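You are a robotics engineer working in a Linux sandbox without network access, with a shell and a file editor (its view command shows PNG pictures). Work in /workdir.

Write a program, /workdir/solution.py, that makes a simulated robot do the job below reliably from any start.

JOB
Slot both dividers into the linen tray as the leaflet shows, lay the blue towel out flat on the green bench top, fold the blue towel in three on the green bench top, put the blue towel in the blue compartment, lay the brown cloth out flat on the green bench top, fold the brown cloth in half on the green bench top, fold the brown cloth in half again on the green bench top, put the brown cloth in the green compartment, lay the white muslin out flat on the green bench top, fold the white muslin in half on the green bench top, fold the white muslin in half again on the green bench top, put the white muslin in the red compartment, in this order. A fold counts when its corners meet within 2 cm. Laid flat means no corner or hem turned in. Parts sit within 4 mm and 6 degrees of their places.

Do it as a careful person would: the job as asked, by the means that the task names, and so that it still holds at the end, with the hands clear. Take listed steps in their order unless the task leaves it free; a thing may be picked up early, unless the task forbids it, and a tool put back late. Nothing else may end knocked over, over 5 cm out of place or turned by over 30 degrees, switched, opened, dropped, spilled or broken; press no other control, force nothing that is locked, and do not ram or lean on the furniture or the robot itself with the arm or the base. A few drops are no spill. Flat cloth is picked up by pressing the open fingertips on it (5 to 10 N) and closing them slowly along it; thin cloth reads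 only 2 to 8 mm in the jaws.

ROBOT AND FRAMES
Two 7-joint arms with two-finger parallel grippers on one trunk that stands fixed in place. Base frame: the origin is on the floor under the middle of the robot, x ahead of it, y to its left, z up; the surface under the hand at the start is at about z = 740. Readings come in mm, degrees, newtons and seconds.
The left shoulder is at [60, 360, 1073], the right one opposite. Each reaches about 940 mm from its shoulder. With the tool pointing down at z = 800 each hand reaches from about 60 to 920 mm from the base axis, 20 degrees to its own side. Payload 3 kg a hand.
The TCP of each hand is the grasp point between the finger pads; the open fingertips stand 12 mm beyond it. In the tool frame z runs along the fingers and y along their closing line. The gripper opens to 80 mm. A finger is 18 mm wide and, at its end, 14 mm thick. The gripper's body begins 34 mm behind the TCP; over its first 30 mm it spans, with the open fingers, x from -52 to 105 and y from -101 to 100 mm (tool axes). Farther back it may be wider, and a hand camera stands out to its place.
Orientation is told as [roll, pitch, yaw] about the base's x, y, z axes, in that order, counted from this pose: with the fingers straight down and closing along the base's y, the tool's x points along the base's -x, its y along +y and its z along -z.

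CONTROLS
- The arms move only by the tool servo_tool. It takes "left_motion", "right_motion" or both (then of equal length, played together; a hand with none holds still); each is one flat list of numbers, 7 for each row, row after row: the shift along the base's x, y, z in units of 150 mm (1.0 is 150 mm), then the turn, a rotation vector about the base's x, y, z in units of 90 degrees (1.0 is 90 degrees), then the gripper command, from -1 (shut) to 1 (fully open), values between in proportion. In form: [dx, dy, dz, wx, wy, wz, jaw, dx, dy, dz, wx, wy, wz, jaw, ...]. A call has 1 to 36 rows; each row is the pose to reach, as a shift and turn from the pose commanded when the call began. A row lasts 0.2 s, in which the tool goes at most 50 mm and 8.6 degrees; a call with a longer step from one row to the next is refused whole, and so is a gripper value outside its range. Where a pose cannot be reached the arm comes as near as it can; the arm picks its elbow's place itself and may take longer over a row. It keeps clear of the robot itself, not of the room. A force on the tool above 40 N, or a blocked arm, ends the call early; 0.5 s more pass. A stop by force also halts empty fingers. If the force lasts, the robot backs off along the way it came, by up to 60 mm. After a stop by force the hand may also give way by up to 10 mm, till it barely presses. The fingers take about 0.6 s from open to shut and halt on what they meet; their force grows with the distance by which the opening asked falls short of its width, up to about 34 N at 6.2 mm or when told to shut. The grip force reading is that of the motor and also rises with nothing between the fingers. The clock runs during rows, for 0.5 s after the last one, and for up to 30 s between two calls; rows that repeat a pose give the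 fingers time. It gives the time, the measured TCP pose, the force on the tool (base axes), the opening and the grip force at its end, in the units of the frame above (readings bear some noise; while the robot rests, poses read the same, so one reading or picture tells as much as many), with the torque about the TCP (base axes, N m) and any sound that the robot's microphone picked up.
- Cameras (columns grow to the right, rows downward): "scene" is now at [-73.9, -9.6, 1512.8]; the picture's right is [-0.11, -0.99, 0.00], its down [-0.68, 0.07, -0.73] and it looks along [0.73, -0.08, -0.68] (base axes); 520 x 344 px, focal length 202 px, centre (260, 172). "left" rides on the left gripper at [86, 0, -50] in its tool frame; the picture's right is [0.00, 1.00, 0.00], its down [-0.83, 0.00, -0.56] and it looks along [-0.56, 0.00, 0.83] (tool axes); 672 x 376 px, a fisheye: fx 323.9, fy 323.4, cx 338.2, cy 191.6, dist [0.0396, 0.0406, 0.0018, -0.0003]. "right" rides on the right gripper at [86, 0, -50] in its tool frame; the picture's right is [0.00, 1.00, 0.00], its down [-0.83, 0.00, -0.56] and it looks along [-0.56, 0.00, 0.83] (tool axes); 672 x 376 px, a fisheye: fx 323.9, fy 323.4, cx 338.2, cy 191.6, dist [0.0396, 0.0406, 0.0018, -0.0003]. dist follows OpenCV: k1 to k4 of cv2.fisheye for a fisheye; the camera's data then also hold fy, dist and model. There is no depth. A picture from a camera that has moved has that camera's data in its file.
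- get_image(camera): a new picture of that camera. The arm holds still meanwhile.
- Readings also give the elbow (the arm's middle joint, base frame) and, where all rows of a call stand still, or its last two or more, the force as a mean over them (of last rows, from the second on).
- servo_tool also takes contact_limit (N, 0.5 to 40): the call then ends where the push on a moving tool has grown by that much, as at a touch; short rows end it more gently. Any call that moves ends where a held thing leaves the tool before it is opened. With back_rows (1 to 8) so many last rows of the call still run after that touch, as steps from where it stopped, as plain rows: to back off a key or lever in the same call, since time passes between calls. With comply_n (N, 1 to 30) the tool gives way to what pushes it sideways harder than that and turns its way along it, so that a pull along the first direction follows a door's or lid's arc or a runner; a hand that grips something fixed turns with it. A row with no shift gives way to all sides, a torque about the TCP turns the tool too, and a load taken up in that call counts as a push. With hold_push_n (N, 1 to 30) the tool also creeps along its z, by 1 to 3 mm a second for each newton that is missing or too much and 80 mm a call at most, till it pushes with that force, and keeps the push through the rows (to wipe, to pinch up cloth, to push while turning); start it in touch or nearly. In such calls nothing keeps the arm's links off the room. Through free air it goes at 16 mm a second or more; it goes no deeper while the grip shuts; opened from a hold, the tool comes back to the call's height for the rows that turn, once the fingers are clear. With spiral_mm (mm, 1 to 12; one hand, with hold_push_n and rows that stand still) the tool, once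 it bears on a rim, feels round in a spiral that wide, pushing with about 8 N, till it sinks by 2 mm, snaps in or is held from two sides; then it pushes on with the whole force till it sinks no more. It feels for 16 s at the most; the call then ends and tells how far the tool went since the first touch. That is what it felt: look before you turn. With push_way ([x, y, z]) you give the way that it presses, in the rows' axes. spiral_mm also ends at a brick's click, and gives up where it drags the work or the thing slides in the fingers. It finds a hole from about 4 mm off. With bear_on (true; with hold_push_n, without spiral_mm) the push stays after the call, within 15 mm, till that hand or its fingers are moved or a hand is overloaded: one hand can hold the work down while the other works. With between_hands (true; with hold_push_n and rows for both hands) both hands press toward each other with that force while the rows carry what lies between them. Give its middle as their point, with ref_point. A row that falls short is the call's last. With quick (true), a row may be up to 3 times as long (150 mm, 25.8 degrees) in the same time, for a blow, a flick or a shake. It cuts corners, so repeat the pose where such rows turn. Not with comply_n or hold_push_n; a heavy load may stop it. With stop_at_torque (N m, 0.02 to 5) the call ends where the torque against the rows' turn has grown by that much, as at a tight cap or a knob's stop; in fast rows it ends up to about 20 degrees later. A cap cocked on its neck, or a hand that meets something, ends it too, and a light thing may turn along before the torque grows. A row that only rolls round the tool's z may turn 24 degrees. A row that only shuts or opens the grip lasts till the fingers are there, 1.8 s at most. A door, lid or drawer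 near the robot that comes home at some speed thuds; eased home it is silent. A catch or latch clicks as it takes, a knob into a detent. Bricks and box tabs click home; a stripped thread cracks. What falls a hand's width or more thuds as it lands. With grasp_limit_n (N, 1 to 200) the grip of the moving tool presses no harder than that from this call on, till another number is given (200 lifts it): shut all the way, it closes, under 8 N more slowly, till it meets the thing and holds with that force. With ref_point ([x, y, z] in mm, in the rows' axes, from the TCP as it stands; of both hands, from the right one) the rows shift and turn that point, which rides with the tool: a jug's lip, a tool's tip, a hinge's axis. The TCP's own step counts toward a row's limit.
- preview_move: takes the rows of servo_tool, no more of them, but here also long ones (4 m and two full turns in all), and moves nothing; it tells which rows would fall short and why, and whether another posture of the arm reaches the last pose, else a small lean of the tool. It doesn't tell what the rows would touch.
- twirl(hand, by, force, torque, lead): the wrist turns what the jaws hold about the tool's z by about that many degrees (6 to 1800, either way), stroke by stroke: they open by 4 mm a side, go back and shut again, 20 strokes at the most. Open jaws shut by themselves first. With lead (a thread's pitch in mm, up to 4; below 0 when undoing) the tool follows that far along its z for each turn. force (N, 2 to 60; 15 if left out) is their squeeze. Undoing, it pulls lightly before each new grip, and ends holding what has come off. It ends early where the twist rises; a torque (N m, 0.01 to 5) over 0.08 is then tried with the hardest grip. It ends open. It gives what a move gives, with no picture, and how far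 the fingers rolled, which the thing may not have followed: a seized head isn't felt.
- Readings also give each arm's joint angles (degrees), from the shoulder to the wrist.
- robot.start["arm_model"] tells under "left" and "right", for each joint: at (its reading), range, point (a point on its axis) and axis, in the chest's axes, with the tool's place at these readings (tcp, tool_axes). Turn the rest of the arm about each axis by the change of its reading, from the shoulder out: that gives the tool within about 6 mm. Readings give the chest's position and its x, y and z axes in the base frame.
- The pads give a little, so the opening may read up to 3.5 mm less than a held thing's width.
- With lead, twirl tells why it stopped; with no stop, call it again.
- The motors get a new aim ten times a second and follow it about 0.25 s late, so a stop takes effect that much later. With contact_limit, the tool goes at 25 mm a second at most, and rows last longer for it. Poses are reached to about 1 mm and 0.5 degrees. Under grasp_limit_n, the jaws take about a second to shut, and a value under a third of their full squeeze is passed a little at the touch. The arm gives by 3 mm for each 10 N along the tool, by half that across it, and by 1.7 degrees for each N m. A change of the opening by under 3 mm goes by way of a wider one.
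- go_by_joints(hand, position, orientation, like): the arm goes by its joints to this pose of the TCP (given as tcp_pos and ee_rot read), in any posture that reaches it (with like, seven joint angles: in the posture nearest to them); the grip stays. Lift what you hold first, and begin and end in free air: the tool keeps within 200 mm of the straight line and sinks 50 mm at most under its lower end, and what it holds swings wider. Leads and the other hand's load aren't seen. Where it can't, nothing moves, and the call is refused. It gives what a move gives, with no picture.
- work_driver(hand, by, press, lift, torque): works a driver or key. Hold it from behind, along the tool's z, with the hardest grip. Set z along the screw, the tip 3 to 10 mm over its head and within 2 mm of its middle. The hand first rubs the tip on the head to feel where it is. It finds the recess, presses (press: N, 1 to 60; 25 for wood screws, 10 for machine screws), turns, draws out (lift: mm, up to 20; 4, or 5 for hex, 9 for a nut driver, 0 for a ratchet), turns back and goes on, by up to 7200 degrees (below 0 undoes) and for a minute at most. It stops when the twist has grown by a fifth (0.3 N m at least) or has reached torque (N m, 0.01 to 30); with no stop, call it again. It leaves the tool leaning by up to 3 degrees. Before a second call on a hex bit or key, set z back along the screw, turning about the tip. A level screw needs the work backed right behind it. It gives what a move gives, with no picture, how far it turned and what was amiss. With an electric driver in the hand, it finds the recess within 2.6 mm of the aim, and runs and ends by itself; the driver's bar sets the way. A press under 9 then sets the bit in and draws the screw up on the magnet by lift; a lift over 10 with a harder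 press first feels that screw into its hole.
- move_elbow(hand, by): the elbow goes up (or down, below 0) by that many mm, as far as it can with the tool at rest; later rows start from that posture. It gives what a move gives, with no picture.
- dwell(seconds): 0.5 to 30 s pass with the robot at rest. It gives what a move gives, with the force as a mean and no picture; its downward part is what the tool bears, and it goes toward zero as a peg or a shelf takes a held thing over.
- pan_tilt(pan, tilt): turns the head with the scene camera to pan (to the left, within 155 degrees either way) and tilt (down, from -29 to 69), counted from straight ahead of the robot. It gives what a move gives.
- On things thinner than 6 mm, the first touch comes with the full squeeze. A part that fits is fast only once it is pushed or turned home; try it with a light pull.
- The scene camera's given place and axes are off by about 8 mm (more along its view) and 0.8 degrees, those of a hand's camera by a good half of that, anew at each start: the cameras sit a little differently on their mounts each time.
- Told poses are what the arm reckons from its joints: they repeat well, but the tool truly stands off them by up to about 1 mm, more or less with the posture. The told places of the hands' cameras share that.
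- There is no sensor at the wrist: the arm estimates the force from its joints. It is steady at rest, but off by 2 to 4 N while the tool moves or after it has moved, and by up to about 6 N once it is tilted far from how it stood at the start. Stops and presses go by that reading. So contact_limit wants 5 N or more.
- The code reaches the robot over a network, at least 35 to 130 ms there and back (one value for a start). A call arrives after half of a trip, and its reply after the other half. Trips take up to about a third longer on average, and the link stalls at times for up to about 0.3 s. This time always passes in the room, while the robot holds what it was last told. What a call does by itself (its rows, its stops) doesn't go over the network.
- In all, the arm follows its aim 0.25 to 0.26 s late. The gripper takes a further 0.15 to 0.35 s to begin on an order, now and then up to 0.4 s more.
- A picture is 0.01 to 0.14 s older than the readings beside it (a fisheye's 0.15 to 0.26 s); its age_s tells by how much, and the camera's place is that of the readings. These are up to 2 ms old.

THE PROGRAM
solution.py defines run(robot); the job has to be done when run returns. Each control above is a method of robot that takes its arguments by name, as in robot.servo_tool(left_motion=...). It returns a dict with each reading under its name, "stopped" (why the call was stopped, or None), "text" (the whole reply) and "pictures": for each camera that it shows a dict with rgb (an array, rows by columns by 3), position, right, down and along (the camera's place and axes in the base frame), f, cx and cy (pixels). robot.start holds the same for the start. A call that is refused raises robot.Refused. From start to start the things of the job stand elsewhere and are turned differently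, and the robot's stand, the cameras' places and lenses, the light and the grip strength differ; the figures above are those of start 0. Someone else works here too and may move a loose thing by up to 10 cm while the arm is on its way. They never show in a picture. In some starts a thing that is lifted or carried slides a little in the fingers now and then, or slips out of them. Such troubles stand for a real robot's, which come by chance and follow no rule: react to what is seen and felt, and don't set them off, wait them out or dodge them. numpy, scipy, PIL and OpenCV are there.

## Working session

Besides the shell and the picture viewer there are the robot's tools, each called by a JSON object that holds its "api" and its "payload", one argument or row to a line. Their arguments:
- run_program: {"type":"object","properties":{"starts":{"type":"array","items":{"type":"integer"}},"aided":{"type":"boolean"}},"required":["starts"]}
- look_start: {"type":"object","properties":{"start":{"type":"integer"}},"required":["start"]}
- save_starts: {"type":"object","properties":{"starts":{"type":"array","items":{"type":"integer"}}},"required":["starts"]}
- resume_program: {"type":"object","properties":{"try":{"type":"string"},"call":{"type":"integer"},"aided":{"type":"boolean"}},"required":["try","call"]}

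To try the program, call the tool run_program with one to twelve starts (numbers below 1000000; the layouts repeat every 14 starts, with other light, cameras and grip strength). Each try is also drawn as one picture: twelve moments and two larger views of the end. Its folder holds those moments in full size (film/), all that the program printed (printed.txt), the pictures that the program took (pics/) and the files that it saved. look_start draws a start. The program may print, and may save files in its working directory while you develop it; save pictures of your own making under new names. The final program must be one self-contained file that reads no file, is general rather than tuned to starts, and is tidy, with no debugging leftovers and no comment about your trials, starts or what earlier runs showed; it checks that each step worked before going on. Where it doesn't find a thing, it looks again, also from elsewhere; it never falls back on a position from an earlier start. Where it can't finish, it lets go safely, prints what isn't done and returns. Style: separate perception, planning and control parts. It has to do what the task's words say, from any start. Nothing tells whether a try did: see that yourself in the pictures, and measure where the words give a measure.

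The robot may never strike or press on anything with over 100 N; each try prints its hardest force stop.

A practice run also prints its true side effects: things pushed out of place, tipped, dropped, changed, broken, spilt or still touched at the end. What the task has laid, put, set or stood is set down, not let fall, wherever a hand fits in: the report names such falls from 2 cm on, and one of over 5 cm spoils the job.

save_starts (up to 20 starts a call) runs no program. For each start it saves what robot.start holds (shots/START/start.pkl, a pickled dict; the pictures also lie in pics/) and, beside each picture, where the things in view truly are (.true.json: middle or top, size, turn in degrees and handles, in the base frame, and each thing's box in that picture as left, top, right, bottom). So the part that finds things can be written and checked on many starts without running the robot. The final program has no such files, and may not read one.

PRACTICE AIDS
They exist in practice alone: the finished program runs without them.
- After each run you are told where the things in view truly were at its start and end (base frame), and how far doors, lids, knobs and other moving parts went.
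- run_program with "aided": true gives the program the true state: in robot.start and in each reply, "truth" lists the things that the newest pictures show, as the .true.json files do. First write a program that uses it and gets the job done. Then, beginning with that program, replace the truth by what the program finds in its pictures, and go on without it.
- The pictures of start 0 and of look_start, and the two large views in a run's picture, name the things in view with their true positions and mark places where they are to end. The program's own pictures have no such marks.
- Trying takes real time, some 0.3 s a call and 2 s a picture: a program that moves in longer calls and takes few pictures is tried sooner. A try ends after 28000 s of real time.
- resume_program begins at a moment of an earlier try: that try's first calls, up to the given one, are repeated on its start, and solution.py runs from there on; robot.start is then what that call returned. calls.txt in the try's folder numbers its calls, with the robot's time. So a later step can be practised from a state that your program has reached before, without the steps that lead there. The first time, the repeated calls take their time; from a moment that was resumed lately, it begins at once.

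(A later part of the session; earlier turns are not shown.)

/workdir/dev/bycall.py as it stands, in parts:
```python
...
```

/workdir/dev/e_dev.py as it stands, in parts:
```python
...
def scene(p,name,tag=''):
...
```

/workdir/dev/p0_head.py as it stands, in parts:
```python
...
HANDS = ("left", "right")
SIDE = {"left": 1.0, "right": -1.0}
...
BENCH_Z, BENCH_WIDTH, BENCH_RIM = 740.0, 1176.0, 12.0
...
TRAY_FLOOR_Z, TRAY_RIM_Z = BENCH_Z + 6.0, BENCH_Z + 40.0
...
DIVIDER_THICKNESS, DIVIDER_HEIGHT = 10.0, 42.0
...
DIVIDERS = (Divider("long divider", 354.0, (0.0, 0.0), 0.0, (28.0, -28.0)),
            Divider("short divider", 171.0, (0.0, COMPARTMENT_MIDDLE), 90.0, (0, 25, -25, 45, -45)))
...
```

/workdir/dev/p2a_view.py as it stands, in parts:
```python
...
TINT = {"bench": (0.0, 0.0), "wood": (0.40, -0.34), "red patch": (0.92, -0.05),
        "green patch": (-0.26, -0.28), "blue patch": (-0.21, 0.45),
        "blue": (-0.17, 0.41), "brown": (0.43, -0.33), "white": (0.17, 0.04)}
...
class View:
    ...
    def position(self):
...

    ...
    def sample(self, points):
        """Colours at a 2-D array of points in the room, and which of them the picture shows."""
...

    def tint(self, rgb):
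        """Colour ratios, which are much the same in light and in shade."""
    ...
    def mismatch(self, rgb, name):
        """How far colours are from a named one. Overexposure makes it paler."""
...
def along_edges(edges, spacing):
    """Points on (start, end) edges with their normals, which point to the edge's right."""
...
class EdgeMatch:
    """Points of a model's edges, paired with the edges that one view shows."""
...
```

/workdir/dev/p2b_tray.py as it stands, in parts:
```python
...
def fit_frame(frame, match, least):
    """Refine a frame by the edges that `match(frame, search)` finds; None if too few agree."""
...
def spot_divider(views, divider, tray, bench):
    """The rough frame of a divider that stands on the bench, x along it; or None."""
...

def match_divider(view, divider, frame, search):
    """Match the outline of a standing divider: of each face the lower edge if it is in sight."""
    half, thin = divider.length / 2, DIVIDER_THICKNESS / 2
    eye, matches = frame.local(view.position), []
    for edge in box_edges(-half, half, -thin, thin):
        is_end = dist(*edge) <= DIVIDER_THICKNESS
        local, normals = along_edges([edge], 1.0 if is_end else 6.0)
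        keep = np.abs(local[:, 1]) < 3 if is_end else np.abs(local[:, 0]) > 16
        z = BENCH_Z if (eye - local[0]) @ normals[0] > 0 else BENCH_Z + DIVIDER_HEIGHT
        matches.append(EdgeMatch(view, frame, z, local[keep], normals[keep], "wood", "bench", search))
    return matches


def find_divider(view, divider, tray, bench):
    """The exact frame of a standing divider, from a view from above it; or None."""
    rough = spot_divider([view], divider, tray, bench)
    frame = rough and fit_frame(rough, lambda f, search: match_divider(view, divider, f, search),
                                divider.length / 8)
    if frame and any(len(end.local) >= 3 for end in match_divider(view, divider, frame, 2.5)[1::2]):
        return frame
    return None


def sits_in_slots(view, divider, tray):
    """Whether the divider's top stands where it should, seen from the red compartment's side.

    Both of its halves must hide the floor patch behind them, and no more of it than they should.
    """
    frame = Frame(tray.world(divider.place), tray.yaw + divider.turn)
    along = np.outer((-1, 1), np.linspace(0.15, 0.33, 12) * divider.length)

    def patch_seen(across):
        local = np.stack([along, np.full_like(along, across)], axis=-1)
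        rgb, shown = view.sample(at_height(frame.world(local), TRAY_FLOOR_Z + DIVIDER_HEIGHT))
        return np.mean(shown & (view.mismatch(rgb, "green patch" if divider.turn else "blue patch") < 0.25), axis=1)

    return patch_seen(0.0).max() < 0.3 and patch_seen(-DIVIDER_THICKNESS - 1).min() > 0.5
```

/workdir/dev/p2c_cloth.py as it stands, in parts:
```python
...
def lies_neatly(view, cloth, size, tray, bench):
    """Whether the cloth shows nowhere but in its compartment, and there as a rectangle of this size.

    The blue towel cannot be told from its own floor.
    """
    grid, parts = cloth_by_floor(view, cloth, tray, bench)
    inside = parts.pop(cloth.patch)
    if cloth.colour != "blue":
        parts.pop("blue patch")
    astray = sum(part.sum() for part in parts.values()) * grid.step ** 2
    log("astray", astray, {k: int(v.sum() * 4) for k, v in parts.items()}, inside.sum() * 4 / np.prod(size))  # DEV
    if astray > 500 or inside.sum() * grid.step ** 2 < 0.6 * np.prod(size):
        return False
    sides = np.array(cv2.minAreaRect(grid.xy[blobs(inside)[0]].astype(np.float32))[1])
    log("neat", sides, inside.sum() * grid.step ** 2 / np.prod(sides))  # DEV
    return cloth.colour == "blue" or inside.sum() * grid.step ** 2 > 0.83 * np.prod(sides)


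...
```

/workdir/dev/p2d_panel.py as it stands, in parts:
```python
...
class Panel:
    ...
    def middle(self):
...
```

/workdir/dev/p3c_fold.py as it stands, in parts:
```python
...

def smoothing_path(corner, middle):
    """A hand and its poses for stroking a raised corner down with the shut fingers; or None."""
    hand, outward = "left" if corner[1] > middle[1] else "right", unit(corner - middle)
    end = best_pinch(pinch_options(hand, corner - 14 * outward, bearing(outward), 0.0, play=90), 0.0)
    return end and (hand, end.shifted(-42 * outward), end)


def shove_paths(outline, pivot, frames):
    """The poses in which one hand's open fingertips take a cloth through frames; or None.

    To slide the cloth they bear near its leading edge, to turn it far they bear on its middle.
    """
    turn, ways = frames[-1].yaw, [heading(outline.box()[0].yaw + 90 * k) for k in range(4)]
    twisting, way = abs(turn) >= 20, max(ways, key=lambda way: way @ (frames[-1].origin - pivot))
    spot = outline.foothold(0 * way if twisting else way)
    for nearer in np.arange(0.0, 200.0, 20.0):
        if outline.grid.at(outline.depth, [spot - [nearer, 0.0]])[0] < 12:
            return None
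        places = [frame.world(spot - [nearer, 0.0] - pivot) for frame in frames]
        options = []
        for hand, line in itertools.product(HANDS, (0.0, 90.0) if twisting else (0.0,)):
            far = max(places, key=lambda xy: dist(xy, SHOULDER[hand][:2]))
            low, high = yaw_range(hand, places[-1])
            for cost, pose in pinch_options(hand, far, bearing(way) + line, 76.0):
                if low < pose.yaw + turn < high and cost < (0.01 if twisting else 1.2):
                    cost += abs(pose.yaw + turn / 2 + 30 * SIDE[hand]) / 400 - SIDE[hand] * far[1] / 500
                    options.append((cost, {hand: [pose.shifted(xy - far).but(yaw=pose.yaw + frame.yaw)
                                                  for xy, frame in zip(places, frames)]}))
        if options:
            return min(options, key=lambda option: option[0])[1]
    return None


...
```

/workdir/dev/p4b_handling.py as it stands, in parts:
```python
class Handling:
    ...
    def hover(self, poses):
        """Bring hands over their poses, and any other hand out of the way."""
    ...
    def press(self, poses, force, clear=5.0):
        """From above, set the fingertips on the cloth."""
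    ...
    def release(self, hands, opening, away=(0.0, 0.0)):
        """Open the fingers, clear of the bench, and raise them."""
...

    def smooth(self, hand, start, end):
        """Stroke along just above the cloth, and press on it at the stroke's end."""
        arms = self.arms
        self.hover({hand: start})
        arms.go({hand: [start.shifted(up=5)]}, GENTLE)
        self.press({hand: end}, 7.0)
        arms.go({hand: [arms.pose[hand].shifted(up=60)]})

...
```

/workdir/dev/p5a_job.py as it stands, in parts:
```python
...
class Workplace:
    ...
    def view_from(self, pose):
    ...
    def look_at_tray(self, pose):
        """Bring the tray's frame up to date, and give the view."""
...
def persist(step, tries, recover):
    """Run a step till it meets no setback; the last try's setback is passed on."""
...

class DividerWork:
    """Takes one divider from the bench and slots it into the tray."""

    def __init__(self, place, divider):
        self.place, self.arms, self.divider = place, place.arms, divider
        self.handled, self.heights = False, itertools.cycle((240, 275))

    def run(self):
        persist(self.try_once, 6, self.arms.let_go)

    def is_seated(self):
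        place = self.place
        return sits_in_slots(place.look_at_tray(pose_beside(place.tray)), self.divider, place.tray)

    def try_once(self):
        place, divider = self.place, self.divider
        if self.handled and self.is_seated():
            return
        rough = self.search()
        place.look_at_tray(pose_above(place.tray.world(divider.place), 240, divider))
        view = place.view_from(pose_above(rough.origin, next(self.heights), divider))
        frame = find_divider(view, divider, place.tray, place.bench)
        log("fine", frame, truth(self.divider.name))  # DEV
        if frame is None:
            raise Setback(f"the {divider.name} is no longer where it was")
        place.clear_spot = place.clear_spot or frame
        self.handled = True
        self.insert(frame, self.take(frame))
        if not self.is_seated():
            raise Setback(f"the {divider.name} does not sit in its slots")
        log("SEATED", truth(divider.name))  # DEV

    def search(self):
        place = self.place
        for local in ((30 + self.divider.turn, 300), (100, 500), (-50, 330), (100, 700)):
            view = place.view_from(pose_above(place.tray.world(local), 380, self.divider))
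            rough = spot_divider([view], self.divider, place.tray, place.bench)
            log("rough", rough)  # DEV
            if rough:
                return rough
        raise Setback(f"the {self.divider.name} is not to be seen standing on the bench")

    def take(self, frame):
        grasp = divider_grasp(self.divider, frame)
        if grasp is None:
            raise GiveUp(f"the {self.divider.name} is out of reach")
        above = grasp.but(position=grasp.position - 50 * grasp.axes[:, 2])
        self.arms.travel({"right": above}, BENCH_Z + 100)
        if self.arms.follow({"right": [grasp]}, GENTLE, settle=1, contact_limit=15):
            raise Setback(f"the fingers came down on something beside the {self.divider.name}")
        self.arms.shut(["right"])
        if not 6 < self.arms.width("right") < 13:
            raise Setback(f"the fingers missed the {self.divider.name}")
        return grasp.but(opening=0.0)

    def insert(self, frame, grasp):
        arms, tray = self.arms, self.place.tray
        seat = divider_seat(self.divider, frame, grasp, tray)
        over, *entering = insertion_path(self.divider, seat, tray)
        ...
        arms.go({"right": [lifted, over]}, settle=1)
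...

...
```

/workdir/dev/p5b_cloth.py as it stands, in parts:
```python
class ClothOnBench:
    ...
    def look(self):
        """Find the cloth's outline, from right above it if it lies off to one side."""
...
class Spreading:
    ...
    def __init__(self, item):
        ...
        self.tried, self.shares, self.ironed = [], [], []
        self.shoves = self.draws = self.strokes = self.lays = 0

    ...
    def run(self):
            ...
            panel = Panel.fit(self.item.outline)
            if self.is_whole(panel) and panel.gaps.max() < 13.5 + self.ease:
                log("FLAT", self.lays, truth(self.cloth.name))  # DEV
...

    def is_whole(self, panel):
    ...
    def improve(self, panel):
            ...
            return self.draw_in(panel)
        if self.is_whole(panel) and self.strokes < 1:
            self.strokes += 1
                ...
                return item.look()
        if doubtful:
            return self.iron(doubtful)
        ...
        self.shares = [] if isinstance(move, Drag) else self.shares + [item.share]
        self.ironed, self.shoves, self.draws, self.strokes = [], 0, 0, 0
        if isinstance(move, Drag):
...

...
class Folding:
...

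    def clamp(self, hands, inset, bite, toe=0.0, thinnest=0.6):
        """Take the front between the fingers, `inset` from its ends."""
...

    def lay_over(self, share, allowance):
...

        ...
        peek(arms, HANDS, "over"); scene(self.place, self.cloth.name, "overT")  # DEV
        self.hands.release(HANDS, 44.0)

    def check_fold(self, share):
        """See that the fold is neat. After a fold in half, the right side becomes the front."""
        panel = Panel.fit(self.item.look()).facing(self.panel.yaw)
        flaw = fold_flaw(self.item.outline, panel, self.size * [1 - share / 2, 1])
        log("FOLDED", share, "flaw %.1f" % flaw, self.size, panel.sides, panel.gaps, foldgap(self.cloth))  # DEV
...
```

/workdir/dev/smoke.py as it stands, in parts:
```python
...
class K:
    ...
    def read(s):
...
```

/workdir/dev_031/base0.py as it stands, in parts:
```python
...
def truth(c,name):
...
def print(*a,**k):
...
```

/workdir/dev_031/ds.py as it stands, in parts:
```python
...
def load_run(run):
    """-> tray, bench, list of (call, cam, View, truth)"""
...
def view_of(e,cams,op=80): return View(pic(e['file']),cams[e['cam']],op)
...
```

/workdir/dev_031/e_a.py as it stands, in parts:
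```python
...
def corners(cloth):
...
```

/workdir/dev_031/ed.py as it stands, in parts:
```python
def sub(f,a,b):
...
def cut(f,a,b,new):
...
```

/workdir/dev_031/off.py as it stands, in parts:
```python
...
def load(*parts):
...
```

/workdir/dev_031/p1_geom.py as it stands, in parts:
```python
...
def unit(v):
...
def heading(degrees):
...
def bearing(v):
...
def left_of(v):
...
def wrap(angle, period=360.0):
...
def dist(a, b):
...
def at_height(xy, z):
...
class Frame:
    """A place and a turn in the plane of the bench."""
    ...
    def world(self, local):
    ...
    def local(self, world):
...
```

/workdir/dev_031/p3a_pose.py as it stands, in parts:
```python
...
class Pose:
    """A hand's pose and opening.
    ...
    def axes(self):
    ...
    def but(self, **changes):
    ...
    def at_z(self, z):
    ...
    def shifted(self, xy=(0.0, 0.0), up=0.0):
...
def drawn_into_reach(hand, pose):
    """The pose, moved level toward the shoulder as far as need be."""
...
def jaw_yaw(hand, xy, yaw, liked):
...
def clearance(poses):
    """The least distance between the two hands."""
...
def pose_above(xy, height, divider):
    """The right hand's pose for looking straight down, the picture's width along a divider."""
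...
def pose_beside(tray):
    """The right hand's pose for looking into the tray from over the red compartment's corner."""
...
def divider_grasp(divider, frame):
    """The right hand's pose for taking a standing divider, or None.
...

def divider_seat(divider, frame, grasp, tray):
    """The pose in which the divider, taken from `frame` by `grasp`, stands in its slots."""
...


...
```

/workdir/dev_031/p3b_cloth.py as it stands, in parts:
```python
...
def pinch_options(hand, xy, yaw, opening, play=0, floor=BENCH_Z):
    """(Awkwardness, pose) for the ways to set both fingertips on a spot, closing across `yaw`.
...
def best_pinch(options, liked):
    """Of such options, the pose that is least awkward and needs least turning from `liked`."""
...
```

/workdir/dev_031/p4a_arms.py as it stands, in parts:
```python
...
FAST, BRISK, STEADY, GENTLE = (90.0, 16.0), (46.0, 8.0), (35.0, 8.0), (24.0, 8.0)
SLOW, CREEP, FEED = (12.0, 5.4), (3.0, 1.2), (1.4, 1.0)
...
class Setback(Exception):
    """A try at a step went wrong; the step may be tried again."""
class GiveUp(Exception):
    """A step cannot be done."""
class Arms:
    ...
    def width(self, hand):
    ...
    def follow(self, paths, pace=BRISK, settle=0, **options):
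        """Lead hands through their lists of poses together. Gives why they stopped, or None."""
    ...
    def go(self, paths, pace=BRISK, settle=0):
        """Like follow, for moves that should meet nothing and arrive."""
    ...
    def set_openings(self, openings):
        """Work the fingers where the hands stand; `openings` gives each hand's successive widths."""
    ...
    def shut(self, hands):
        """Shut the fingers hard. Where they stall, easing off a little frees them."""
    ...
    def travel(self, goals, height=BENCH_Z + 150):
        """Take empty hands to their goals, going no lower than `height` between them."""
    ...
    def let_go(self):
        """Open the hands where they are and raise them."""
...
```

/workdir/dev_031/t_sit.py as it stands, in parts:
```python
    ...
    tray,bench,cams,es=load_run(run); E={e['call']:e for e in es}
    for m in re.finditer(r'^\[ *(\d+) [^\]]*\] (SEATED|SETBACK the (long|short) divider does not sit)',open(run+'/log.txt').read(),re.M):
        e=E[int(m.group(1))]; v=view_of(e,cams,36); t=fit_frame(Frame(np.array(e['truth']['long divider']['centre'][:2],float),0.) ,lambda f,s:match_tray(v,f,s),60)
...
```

```bash
cd /workdir; for r in 030 031 032 033; do for d in runs/${r}_start*; do echo -n "${d:5} : "; grep -v '^   \.' $d/log.txt | awk '/LOOK/{exit} 1' | grep -E "entered|sunk|SETBACK|SEATED|FAILED" | sed -E 's/^\[[^]]*\] //; s/SEATED.*/OK/; s/SETBACK the (long|short) divider did not find its slots/NOSLOT/; s/SETBACK stopped.*left the tool.*/LEFT/; s/entered/e/; s/sunk/s/; s/\.[0-9]//g; s/\. / /g; s/ +/ /g; s/\[ /[/g; s/SETBACK the (long|short) divider//' | paste -sd' ' | cut -c1-230; done; done
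```

```text
030_start0 : e [-0 -0 0] s [3 0 19] NOSLOT e [-0 -0 0] s [3 -0 0] OK e [0 0 0] s [0 -3 2] OK
030_start1 : e [1 0 0] s [3 0 -0] OK e [-0 -0 0 ] s [0 -2 1] OK
030_start10 : e [0 0 0] s [3 0 -0] OK e [0 -0 -0] s [0 -2 -1] OK
030_start11 : e [0 -0 0] s [3 -0 0] OK e [0 0 0] s [0 -3 -0] OK
030_start2 : e [0 -0 0] s [2 -0 0] OK e [0 0 0 ] s [0 -2 0] OK
030_start3 : e [0 0 0 ] s [4 0 0] OK e [-0 0 0] s [0 -2 -0] OK
030_start4 : e [-0 0 0] s [2 0 0] OK e [-0 0 0] s [0 -1 2] OK
030_start5 : e [0 0 -0] s [3 0 -0] OK e [-0 0 0] s [0 -2 0] OK
030_start6 : e [0 -0 0] s [3 0 -0] OK e [-0 0 -0] s [0 -2 -0] OK
030_start7 : e [1 0 0 ] s [3 -0 -0] OK e [0 0 0 ] s [0 -2 0 ] OK
030_start8 : e [0 0 -0] s [3 -0 0] OK e [1 -2 8] s [2 -5 28] NOSLOT e [-0 -0 -0] s [0 -2 -0] OK
030_start9 : e [-0 0 0 ] s [2 1 14] NOSLOT e [0 0 0] s [2 0 0] OK e [-0 -0 -0] s [-0 -3 -0] OK
031_start0 : e [-0 0 0] s [4 0 0] OK e [0 0 0] s [0 -2 2] OK
031_start1 : e [0 -0 -0] s [2 -0 0] OK e [0 0 -0] s [0 -2 0] OK
031_start10 : e [-0 -0 -0] s [2 -0 0] OK e [-0 -0 0] s [0 -1 4] NOSLOT e [-0 -0 0] s [0 -2 -0] OK
031_start11 : e [0 -0 0] s [3 -0 0] OK e [0 0 -0] s [0 -3 0 ] OK
031_start2 : e [0 -0 -0] s [3 0 0] OK e [0 -0 -0] s [0 -3 0] OK
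031_start3 : e [-0 -1 0] s [3 -1 -0] OK e [-0 6 38] s [-0 -0 16] NOSLOT  is no longer where it was  is no longer where it was  is no longer where it was  is no longer where it was
031_start4 : e [-1 0 0] s [3 0 0 ] OK e [0 0 0 ] s [0 -3 4] NOSLOT LEFT  is no longer where it was  is no longer where it was SETBACK the fingers missed the short divider
031_start5 : e [-0 -0 0 ] s [3 0 -0] OK e [-0 -0 -0] s [0 -3 0] OK
031_start6 : e [-0 0 0] s [3 -0 0] OK e [0 -0 0 ] s [0 -3 -0] OK
031_start7 : e [0 1 -0] s [3 0 -0] OK e [0 -0 0] s [0 -3 0] OK
031_start8 : e [0 0 0] s [3 0 0] OK e [0 0 0] s [0 -3 2] OK
031_start9 : e [0 0 0 ] s [2 0 13] NOSLOT e [0 -0 0 ] s [3 -0 0] OK e [-0 -0 -0] s [1 -3 0 ] OK
032_start0 : e [0 0 1] s [3 0 20] NOSLOT e [-0 0 1] s [3 0 20] NOSLOT e [0 0 0] s [2 -0 -0] OK e [-0 0 -0] s [0 -3 2] OK
032_start1 : e [0 0 0] s [2 -0 -0] OK e [0 -0 -0] s [0 -2 0] OK
032_start10 : e [-0 0 -0] s [3 0 0] OK e [0 -0 -0] s [0 -2 4] OK
032_start11 : e [0 0 0 ] s [3 0 -0] OK e [-0 -0 0 ] s [0 -3 -0] OK
032_start12 : e [0 0 1] s [3 0 19] NOSLOT e [0 0 0] s [3 0 -0] OK e [0 0 0] s [0 -3 0] OK
032_start13 : e [-0 0 -0] s [3 0 0] OK e [-0 -0 0] s [0 -2 -0] OK
032_start2 : e [0 -0 1 ] s [3 -0 0] OK e [0 -0 -0] s [0 -3 3] OK
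032_start3 : e [-0 0 0] s [2 0 14] NOSLOT e [0 0 0] s [3 0 0] OK e [0 0 -0] s [0 -2 5]  does not sit in its slots e [1 0 0] s [0 -3 0] OK
032_start4 : e [-0 0 -0] s [3 0 0] OK e [-0 0 0 ] s [0 -2 2] OK
032_start5 : e [0 0 0] s [3 -0 0] OK e [0 -0 0] s [-0 -3 -0] OK
032_start6 : e [-0 -0 -0] s [3 -0 0] OK e [-0 0 -0] s [0 -3 -0] OK
032_start7 : e [0 0 0] s [2 -0 -0] OK e [0 -0 0] s [0 -2 0] OK
033_start14 : e [-0 0 -0] s [3 0 -0] OK e [0 -0 -0] s [0 -2 0] OK
033_start15 : e [-0 0 0] s [2 -0 12] NOSLOT e [-0 0 0] s [2 0 19] NOSLOT DIVIDER FAILED the long divider is no longer where it was e [0 -1 3 ] s [0 -4 19] NOSLOT e [-0 -0 0] s [0 -2 -0] OK
033_start16 : e [0 0 -0] s [4 0 -0] OK e [1 0 0] s [0 -2 0 ] OK
033_start17 : e [0 0 -0] s [3 0 0] OK e [0 0 -0] s [0 -3 0] OK
033_start18 : e [0 0 1] s [2 0 20] NOSLOT e [0 0 0] s [3 0 19] LEFT DIVIDER FAILED the long divider is no longer where it was e [0 0 -0] s [0 -2 12] NOSLOT e [0 0 0] s [0 -2 0] OK
033_start19 : e [0 0 0] s [2 -0 0] OK e [0 0 0] s [0 -3 1] OK
033_start20 : e [0 -0 0] s [3 0 -0] OK e [-0 0 -0] s [0 -2 -0] OK
033_start21 : e [0 -0 1] s [3 0 20 ] NOSLOT e [0 0 0] s [3 -0 -0] OK  is no longer where it was e [1 -2 5] s [1 -4 22] NOSLOT e [-0 -0 -0] s [0 -2 0] OK
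033_start22 : e [-0 0 -0] s [3 0 0] OK e [0 0 -0] s [0 -2 -0] OK
033_start23 : e [0 0 -0] s [2 0 14] NOSLOT e [-0 0 -0] s [3 -0 0 ] OK e [-0 0 -0] s [0 -3 -0] OK
033_start26 : e [-0 -0 0] s [3 -0 0] OK e [0 0 0] s [0 -3 0 ] OK
033_start27 : e [-0 0 -0] s [2 0 -0] OK e [0 0 0] s [0 -2 -0] OK
```

```bash
cd /workdir; cat dev/ds.py; cat dev/t_div2.py | head -40; python3 dev/bycall.py 2 1.0 033_start15:26,64 033_start23:26 033_start21:63; ls -la v/m.png
```

```text
exec(open('/workdir/dev/off.py').read())
def load_run(run):
    """-> tray, bench, list of (call, cam, View, truth)"""
    t,b,c=pickle.load(open(f'{run}/cal.pkl','rb'))
    cams={}
    for h in c: cams[h]=Camera(); cams[h].__dict__.update(c[h])
    files=[f for f in sorted(glob.glob(f'{run}/pics/*.png'),key=lambda f:int(os.path.basename(f).split('_')[0])) if not os.path.basename(f).startswith('000')]
    lines=[l.split(' ',2) for l in open(f'{run}/truth.txt')] if os.path.exists(f'{run}/truth.txt') else []
    out=[]
    if lines and len(files)>len(lines): files=files[-len(lines):]
    for i,f in enumerate(files):
        cam=f[:-4].split('_')[-1]
        tr=json.loads(lines[i][2]) if i<len(lines) else {}
        out.append(dict(file=f,call=int(lines[i][0]) if i<len(lines) else -1,cam=cam,truth=tr))
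    return Frame(**t),Frame(**b),cams,out
def view_of(e,cams,op=80): return View(pic(e['file']),cams[e['cam']],op)
def overview_pairs(es):
    P=[]
    for a,b in zip(es,es[1:]):
        if a['cam']=='left' and b['cam']=='right':
            pa=json.load(open(a['file'][:-4]+'.json'))['position']; pb=json.load(open(b['file'][:-4]+'.json'))['position']
            if abs(pa[2]-pb[2])<40 and abs(pa[0]-pb[0])<70 and 200<pa[1]-pb[1]<450: P.append((a,b))
    return P
exec(open('/workdir/dev/t_cal.py').read().split("if __name__")[0])
for i in (1,12,13,0,8):
    cams,V,t,b,(tray,bench,e),dt=calib(f'runs/008_start{i}',dict(left=[0,2,4],right=[0,1,3,4]))
    T=true_start(i); d=DIVIDERS[1]; v=V['right'][5]
    tr=np.array(T[d.name]['centre'][:2]); f=spot_divider([v],d,tray,bench); g=Frame(tr.astype(float),T[d.name]['yaw']+90)
    print(i,f,g)
    print([len(m.local) for m in match_divider(v,d,f,14)],[len(m.local) for m in match_divider(v,d,g,14)])
    l=np.stack([np.linspace(-60,60,20),np.zeros(20)],1)
    for z,off in((782,0),(761,5),(761,-5)):
        rgb,_=v.sample(at_height(g.world(l+[0,off]),z)[None]); print('  ',np.median(rgb[0],0),np.median(v.tint(rgb[0]),0))
-rw-r--r-- 1 agent agent 1121811 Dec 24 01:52 v/m.png
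```

View /workdir/v/m.png

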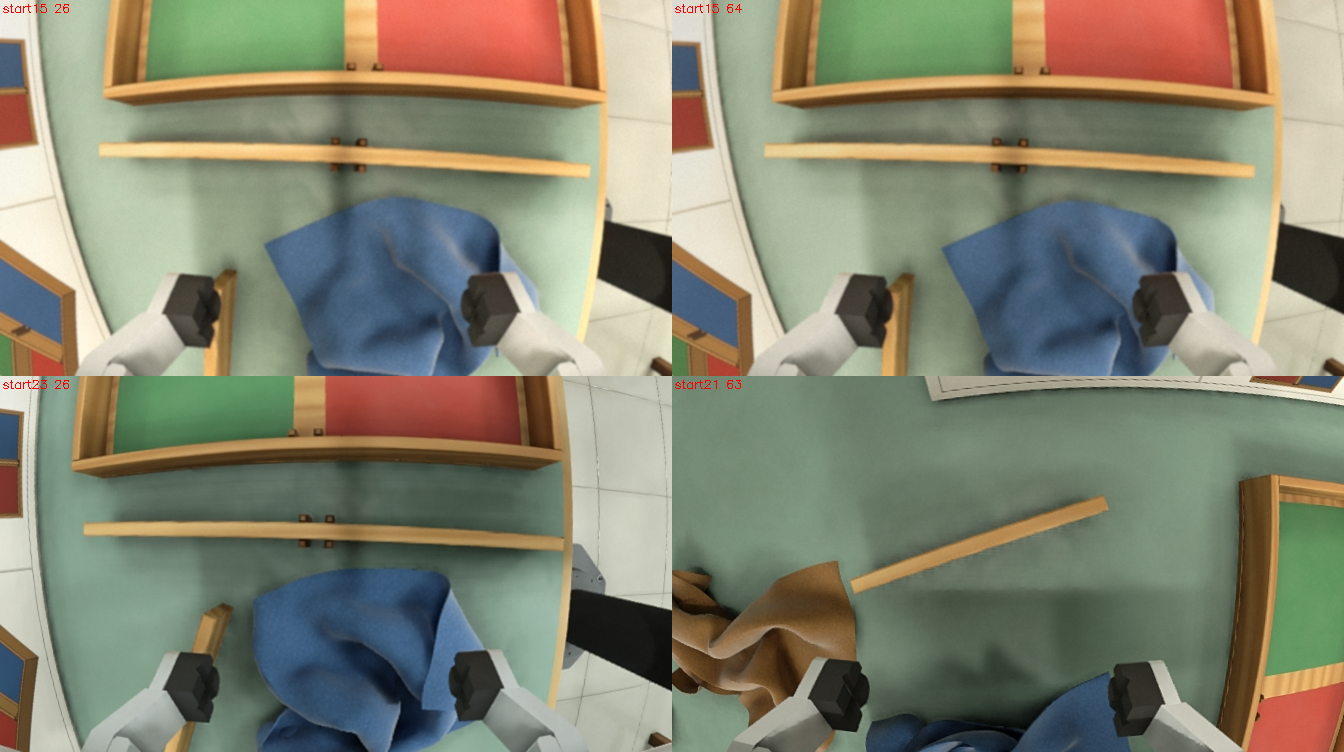

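```bash
cd /workdir; cat > dev/t_fine.py <<'EOF'
exec(open('/workdir/dev/ds.py').read())
import re
load(*[os.path.basename(f)[:-3] for f in sorted(glob.glob('/workdir/dev/p[0-4]*.py'))])
np.set_printoptions(precision=1,suppress=True,linewidth=200)
def log(*a): pass
E=[]
for run in sys.argv[1:]:
  for d in sorted(glob.glob(f'/workdir/runs/{run}_start*')):
    if not os.path.exists(d+'/cal.pkl'): continue
    tray,bench,cams,es=load_run(d); k=0
    for l in open(d+'/log.txt'):
        if 'SEATED' in l or 'DIVIDER FAILED' in l: k+=1
        if 'LOOK' in l: break
        m=re.search(r'\] tray Frame\(origin=array\(\[(.*?),(.*?)\]\), yaw=np.float64\((.*?)\)',l)
        if m: tray=Frame(np.array([float(m[1]),float(m[2])]),float(m[3]))
        if '] fine' in l:
            n=int(l[1:].split()[0]); e=[e for e in es if e['call']<=n and e['cam']=='right'][-1]; v=view_of(e,cams,80); dv=DIVIDERS[k]
            t=e['truth'].get(dv.name)
            if not t or t['tilt']>2 or t['centre'][2]!=761: 
                print(d[-11:],n,dv.name,'not standing ->',find_divider(v,dv,tray,bench)); continue
            T=Frame(np.array(t['centre'][:2]),t['yaw']+90); f=find_divider(v,dv,tray,bench)
            if f is None: print(d[-11:],n,dv.name,'NONE',T); continue
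            err=np.append(T.local(f.origin),wrap(f.yaw-T.yaw,180)); E.append(err)
            if abs(err[:2]).max()>2.5 or abs(err[2])>1: print(d[-11:],n,dv.name,err,[len(m.local) for m in match_divider(v,dv,f,2.5)])
E=np.array(E); print(len(E),np.median(abs(E),0),E.std(0))
EOF
python3 dev/t_fine.py 030 031 032 033
```

```text
/030_start0 39 long divider [ 1.   2.8 -0.4] [54, 6, 53, 6]
/030_start2 20 long divider [-1.  -3.6 -0.7] [54, 5, 54, 6]
/030_start2 38 short divider [-3.4 -2.4 -0.4] [22, 6, 22, 6]
/030_start9 20 long divider [-6.7 -0.2 -0.4] [48, 5, 52, 4]
/031_start2 26 long divider [-1.6 -2.7 -0.7] [54, 6, 54, 6]
/031_start2 44 short divider [-2.7 -1.4 -0.3] [22, 6, 22, 6]
/031_start3 63 short divider not standing -> None
/031_start3 74 short divider not standing -> None
/031_start3 85 short divider not standing -> None
/031_start3 96 short divider not standing -> None
/031_start3 107 short divider not standing -> None
/031_start4 79 short divider not standing -> None
/031_start4 90 short divider not standing -> None
/031_start4 101 short divider not standing -> Frame(origin=array([ 783.1, -324.2]), yaw=np.float64(-6.793110842667202))
/031_start4 116 short divider not standing -> None
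/031_start9 26 long divider [-6.9  0.4 -0.5] [48, 1, 53, 6]
/032_start2 26 long divider [-0.7 -3.2 -0.7] [54, 6, 54, 6]
033_start15 26 long divider [-17.8  -1.9   0.5] [52, 3, 49, 6]
033_start15 64 long divider NONE Frame(origin=array([ 778., -247.]), yaw=-3.0)
033_start15 71 short divider [-178.7  -28.6  -82.3] [2, 6, 22, 0]
033_start18 63 long divider not standing -> None
033_start20 44 short divider [-3.1  0.9  0.4] [22, 6, 22, 6]
033_start21 63 short divider NONE Frame(origin=array([ 899., -173.]), yaw=108.0)
033_start23 26 long divider [-7.9  0.4 -0.5] [53, 0, 48, 6]
114 [0.8 0.7 0.3] [16.8  2.9  7.7]
```

```bash
cd /workdir/dev; cat > /tmp/x.py <<'EOF'
from ed import *
cut('p2b_tray.py','def match_divider(',None,'''def match_divider(view, divider, frame, search):
    """Match the sides of a standing divider: of each the lower edge if it is in sight."""
    eye, matches = frame.local(view.position), []
    for side in (-1, 1):
        ends = side * np.array([(1, 1), (-1, 1)]) * (divider.length / 2, DIVIDER_THICKNESS / 2)
        local, normals = along_edges([ends], 6.0)
        plain = np.abs(local[:, 0]) > 16
        z = BENCH_Z if (eye - local[0]) @ normals[0] > 0 else BENCH_Z + DIVIDER_HEIGHT
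        matches.append(EdgeMatch(view, frame, z, local[plain], normals[plain], "wood", "bench", search))
    return matches


def slid_to_ends(view, divider, frame):
    """The frame, slid along a standing divider till its ends show best; None if neither shows."""
    step, half = 0.5, divider.length / 2
    along = np.arange(-half - 45, half + 45.1, step)
    top = frame.world(np.stack(np.meshgrid(along, (-2.0, 0.0, 2.0)), axis=-1))
    rgb, shown = view.sample(at_height(top, BENCH_Z + DIVIDER_HEIGHT))
    wood = np.array(TINT["wood"])
    share = (np.clip(2.5 * (view.tint(rgb) @ wood) / (wood @ wood) - 0.45, 0.0, 1.0) * shown).mean(axis=0)

    def contrast(shift):
        beyond = np.abs(along - shift) - half
        return share[(beyond < 0) & (beyond > -14)].mean() - 0.7 * share[(beyond > 0) & (beyond < 7)].mean()

    shift = max(np.arange(-36, 36.1, step), key=contrast)
    return Frame(frame.world([shift, 0.0]), frame.yaw) if contrast(shift) > 0.5 else None


def find_divider(view, divider, tray, bench):
    """The exact frame of a standing divider, from a view from above it; or None."""
    frame = spot_divider([view], divider, tray, bench)
    frame = frame and fit_frame(frame, partial(match_divider, view, divider), divider.length / 6)
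    return frame and slid_to_ends(view, divider, frame)


def hides_floor(view, divider, tray, beyond):
    """For both halves of a divider's place, how much of the floor patch behind it is hidden.

    It is looked at from the red compartment's side, past a line that far beyond the top's middle.
    """
    frame = Frame(tray.world(divider.place), tray.yaw + divider.turn)
    along = np.outer((-1, 1), np.linspace(0.15, 0.33, 12) * divider.length)
    local = np.stack([along, np.full_like(along, -beyond)], axis=-1)
    rgb, shown = view.sample(at_height(frame.world(local), TRAY_FLOOR_Z + DIVIDER_HEIGHT))
    return 1 - np.mean(shown & (view.mismatch(rgb, "green patch" if divider.turn else "blue patch") < 0.25), axis=1)


def stands_over_slots(view, divider, tray):
    return hides_floor(view, divider, tray, 0.0).min() > 0.7


def sits_in_slots(view, divider, tray):
    """Whether the divider stands in its place, and no higher than it should."""
    return stands_over_slots(view, divider, tray) and hides_floor(view, divider, tray, DIVIDER_THICKNESS + 1).max() < 0.5
''')
cut('p3a_pose.py','def divider_seat(',None,'''def divider_place(divider, tray):
    return Frame(tray.world(divider.place), tray.yaw + divider.turn)


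def moved_with(grasp, start, goal, up=0.0):
    """The pose in which a divider, taken by `grasp` where it stood at `start`, stands at `goal`."""
    yaw = jaw_yaw("right", goal.origin, goal.yaw, grasp.yaw)
    xy = goal.origin + (grasp.xy - start.origin) @ heading(grasp.yaw) * heading(yaw)
    return Pose(at_height(xy, grasp.position[2] + up), yaw, opening=0.0)


def insertion_path(divider, seat, tray):
    """From over the slots to where both ends of the divider are level between the walls.

    The divider is hardly shorter than the gap. So one end is dipped in first and kept against its
    wall till the other is in: the long divider's heavier end, the short one's at the long divider.
    Each end weaves a little on its way down, so that it drops into the slot if it meets a rib.
    """
    ahead = heading(seat.yaw) * np.sign(unit(tray.origin - seat.xy) @ heading(seat.yaw))
    to_first_end = (tray.world(divider.place) - seat.xy) @ ahead + divider.length / 2
    rim = TRAY_RIM_Z - TRAY_FLOOR_Z + (4.0 if divider.turn else 1.0)

    def pose(along, up, tilt, weave=0.0, swing=0.0):
        across = weave + swing * to_first_end / divider.length
        return (seat.shifted(along * ahead + across * left_of(ahead), rim + up)
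                .but(yaw=seat.yaw - np.degrees(swing / divider.length), lean=-tilt * ahead))

    first_end = [pose(-3.0, up, 3.2, weave=2.5 * (-1) ** k) for k, up in enumerate(np.arange(13.0, 1.0, -1.5))]
    second_end = [pose(5.0, -8.0 - 5.0 * share, 3.2 * (1 - share), swing=4.0 * (-1) ** k)
                  for k, share in enumerate(np.linspace(0.0, 1.0, 8))]
    return [pose(-3.0, 22.0, 3.2), *first_end, pose(4.5, -1.0, 3.2), *second_end, pose(3.0, -16.0, 0.0)]
''')
cut('p5a_job.py','class DividerWork:',None,'''class DividerWork:
    """Takes one divider from the bench and slots it into the tray."""
    CARRYING_Z = BENCH_Z + 130

    def __init__(self, place, divider):
        self.place, self.arms, self.divider = place, place.arms, divider
        self.handled, self.heights = False, itertools.cycle((240, 275))

    def run(self):
        persist(self.try_once, 8, self.arms.let_go)

    def try_once(self):
        place, divider = self.place, self.divider
        if self.handled:
            view = place.look_at_tray(pose_beside(place.tray))
            if sits_in_slots(view, divider, place.tray):
                return
            if stands_over_slots(view, divider, place.tray):
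                self.take_out()
        rough = self.search()
        place.look_at_tray(pose_above(place.tray.world(divider.place), 240, divider))
        view = place.view_from(pose_above(rough.origin, next(self.heights), divider))
        frame = find_divider(view, divider, place.tray, place.bench)
        log("fine", frame, truth(self.divider.name))  # DEV
        if frame is None:
            raise Setback(f"the {divider.name} is no longer where it was")
        place.clear_spot = place.clear_spot or frame
        self.handled = True
        self.insert(frame, self.take(divider_grasp(divider, frame)))
        if not sits_in_slots(place.look_at_tray(pose_beside(place.tray)), divider, place.tray):
            raise Setback(f"the {divider.name} does not sit in its slots")
        log("SEATED", truth(divider.name))  # DEV

    def search(self):
        place = self.place
        for local in ((30 + self.divider.turn, 300), (100, 500), (-50, 330), (100, 700)):
            view = place.view_from(pose_above(place.tray.world(local), 380, self.divider))
            rough = spot_divider([view], self.divider, place.tray, place.bench)
            log("rough", rough)  # DEV
            if rough:
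                return rough
        raise Setback(f"the {self.divider.name} is not to be seen standing on the bench")

    def take(self, grasp):
        if grasp is None:
            raise GiveUp(f"the {self.divider.name} is out of reach")
        above = grasp.but(position=grasp.position - 50 * grasp.axes[:, 2])
        self.arms.travel({"right": above}, BENCH_Z + 100)
        if self.arms.follow({"right": [grasp]}, GENTLE, settle=1, contact_limit=15):
            raise Setback(f"the fingers came down on something beside the {self.divider.name}")
        self.arms.shut(["right"])
        if not 6 < self.arms.width("right") < 13:
            raise Setback(f"the fingers missed the {self.divider.name}")
        return grasp.but(opening=0.0)

    def insert(self, frame, grasp):
        arms, tray = self.arms, self.place.tray
        seat = moved_with(grasp, frame, divider_place(self.divider, tray), TRAY_FLOOR_Z - BENCH_Z)
        over, *entering = insertion_path(self.divider, seat, tray)
        lifted = grasp.but(position=grasp.position - 20 * grasp.axes[:, 2]).at_z(self.CARRYING_Z)
        arms.go({"right": [lifted, over.at_z(self.CARRYING_Z), over]}, settle=1)
        arms.follow({"right": entering}, CREEP, settle=1, contact_limit=14)
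        log("entered", arms.pose["right"].position - entering[-1].position)  # DEV
        arms.follow({"right": [entering[-1].at_z(seat.position[2] - 8)]}, SLOW, contact_limit=8)
        log("sunk", arms.pose["right"].position - seat.position)  # DEV
        if arms.width("right") < 6:
            raise Setback(f"the {self.divider.name} slipped from the fingers")
        if arms.pose["right"].position[2] > seat.position[2] + 9:
            self.put_back(frame, grasp)
            raise Setback(f"the {self.divider.name} did not find its slots")
        arms.set_openings({"right": [36.0]})
        arms.go({"right": [arms.pose["right"].shifted(up=60)]})

    def take_out(self):
        """Put a divider back that stands askew over its slots."""
        frame = divider_place(self.divider, self.place.tray)
        grasp = divider_grasp(self.divider, frame)
        self.take(grasp and grasp.shifted(up=17))
        self.put_back(frame, grasp)
        self.arms.let_go()

    def put_back(self, frame, grasp):
        """Stand the divider where the long one stood; pressing it down also levels it."""
        arms, back = self.arms, drawn_into_reach("right", moved_with(grasp, frame, self.place.clear_spot))
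        arms.go({"right": [arms.pose["right"].at_z(self.CARRYING_Z), back.at_z(self.CARRYING_Z), back.shifted(up=35)]})
        arms.follow({"right": [back.shifted(up=-15)]}, SLOW, contact_limit=18)
''')
cut('p3c_fold.py','def smoothing_path(','def shove_paths(','''def smoothing_strokes(corners, middle):
    """Strokes of the shut fingers that press a left and a right corner down, by hand.

    Each is a start and an end. Where there is room, both hands stroke at once.
    """
    strokes = {}
    for hand, corner in zip(HANDS, corners):
        outward = unit(corner - middle)
        end = best_pinch(pinch_options(hand, corner - 14 * outward, bearing(outward), 0.0, play=90), -60.0 * SIDE[hand])
        if end:
            strokes[hand] = end.shifted(-min(dist(corner, middle) / 3, 60.0) * outward), end
    if len(strokes) == 2 and clearance({hand: start for hand, (start, _) in strokes.items()}) > 15:
        return [strokes]
    return [{hand: stroke} for hand, stroke in strokes.items()]


''')
cut('p4b_handling.py','    def smooth(','    def clamp(','''    def smooth(self, corners, middle, clear):
        """Stroke out to a left and a right corner just above the cloth, and press on them."""
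        arms = self.arms
        for strokes in smoothing_strokes(corners, middle):
            self.hover({hand: start for hand, (start, _) in strokes.items()})
            arms.go({hand: [start.shifted(up=clear)] for hand, (start, _) in strokes.items()}, GENTLE)
            self.press({hand: end for hand, (_, end) in strokes.items()}, 7.0, clear)
            arms.go({hand: [arms.pose[hand].shifted(up=60)] for hand in strokes})

''')
sub('p5b_cloth.py','''            if self.is_whole(panel) and panel.gaps.max() < 13.5 + self.ease:''','''            if self.is_smoothed and self.is_whole(panel) and panel.gaps.max() < 13.5 + self.ease:''')
cut('p5b_cloth.py','        if self.is_whole(panel) and self.strokes < 1:','        if doubtful:','''        if self.is_whole(panel) and not self.is_smoothed:
            log("ACT stroke", truth(self.cloth.name))  # DEV
            self.is_smoothed = True
            for pair in ([0, 1], [3, 2]):
                self.hands.smooth(panel.corners[pair], panel.middle, 5.0)
            return item.look()
        self.is_smoothed = False
''')
sub('p5b_cloth.py','self.shoves = self.draws = self.strokes = self.lays = 0','self.shoves = self.draws = self.lays = 0\n        self.is_smoothed = False')
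sub('p5b_cloth.py','self.ironed, self.shoves, self.draws, self.strokes = [], 0, 0, 0','self.ironed, self.shoves, self.draws = [], 0, 0')
sub('p5b_cloth.py','''        self.hands.release(HANDS, 44.0)
''','''        self.hands.release(HANDS, 44.0)
        scene(self.place, self.cloth.name, "released")  # DEV
        across = unit(half)
        self.hands.smooth([goal + side * width / 2 * across for side in (1, -1)],
                          goal + width / 2 * left_of(across), 7.0 + self.layers)
''')
sub('p2c_cloth.py','''    astray = sum(part.sum() for part in parts.values()) * grid.step ** 2
    log("astray", astray, {k: int(v.sum() * 4) for k, v in parts.items()}, inside.sum() * 4 / np.prod(size))  # DEV
    if astray > 500 or inside.sum() * grid.step ** 2 < 0.6 * np.prod(size):
        return False
''','''    astray, share = (area * grid.step ** 2 / np.prod(size) for area in (sum(map(np.sum, parts.values())), inside.sum()))
    log("astray", astray, {k: int(v.sum() * 4) for k, v in parts.items()}, share)  # DEV
    if share < 0.75 or (astray > 0.03 and (share < 0.88 or cloth.colour == "blue")):
        return False
''')
EOF
PYTHONPATH=. python3 /tmp/x.py; cd ..; python3 dev/t_fine.py 030 031 032 033; grep -n "find_divider\|sits_in\|divider_seat\|smoothing_path" dev/smoke.py dev/e_*.py dev/p*.py | cut -c1-120
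```

```text
/030_start0 39 long divider [ 1.5  2.8 -0.4] [54, 54]
/030_start2 20 long divider [-0.9 -3.6 -0.7] [54, 54]
/030_start2 38 short divider [-3.4 -2.4 -0.4] [22, 22]
/030_start8 20 long divider [ 3.  -2.2 -0.2] [54, 52]
/030_start9 20 long divider [-7.3 -0.2 -0.5] [49, 52]
/031_start2 26 long divider [-0.5 -2.7 -0.7] [54, 54]
/031_start2 44 short divider [-2.9 -1.4 -0.3] [22, 22]
/031_start3 63 short divider not standing -> None
/031_start3 74 short divider not standing -> None
/031_start3 85 short divider not standing -> None
/031_start3 96 short divider not standing -> None
/031_start3 107 short divider not standing -> None
/031_start4 79 short divider not standing -> None
/031_start4 90 short divider not standing -> None
/031_start4 101 short divider not standing -> None
/031_start4 116 short divider not standing -> None
/031_start8 26 long divider [ 2.5 -2.2 -0.2] [54, 54]
/031_start9 26 long divider [-7.3  0.4 -0.5] [50, 52]
/032_start2 26 long divider [-0.6 -3.2 -0.7] [54, 54]
/032_start3 89 short divider [-6.6 -1.3  0.5] [17, 22]
033_start15 64 long divider NONE Frame(origin=array([ 778., -247.]), yaw=-3.0)
033_start15 71 short divider NONE Frame(origin=array([872., -72.]), yaw=80.0)
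033_start18 63 long divider not standing -> None
033_start20 44 short divider [-2.7  0.9  0.4] [22, 22]
114 [0.7 0.8 0.3] [1.6 1.2 0.3]
dev/p2b_tray.py:181:def find_divider(view, divider, tray, bench):
dev/p2b_tray.py:204:def sits_in_slots(view, divider, tray):
dev/p5a_job.py:84:            if sits_in_slots(view, divider, place.tray):
dev/p5a_job.py:91:        frame = find_divider(view, divider, place.tray, place.bench)
dev/p5a_job.py:98:        if not sits_in_slots(place.look_at_tray(pose_beside(place.tray)), divider, place.tray):
```

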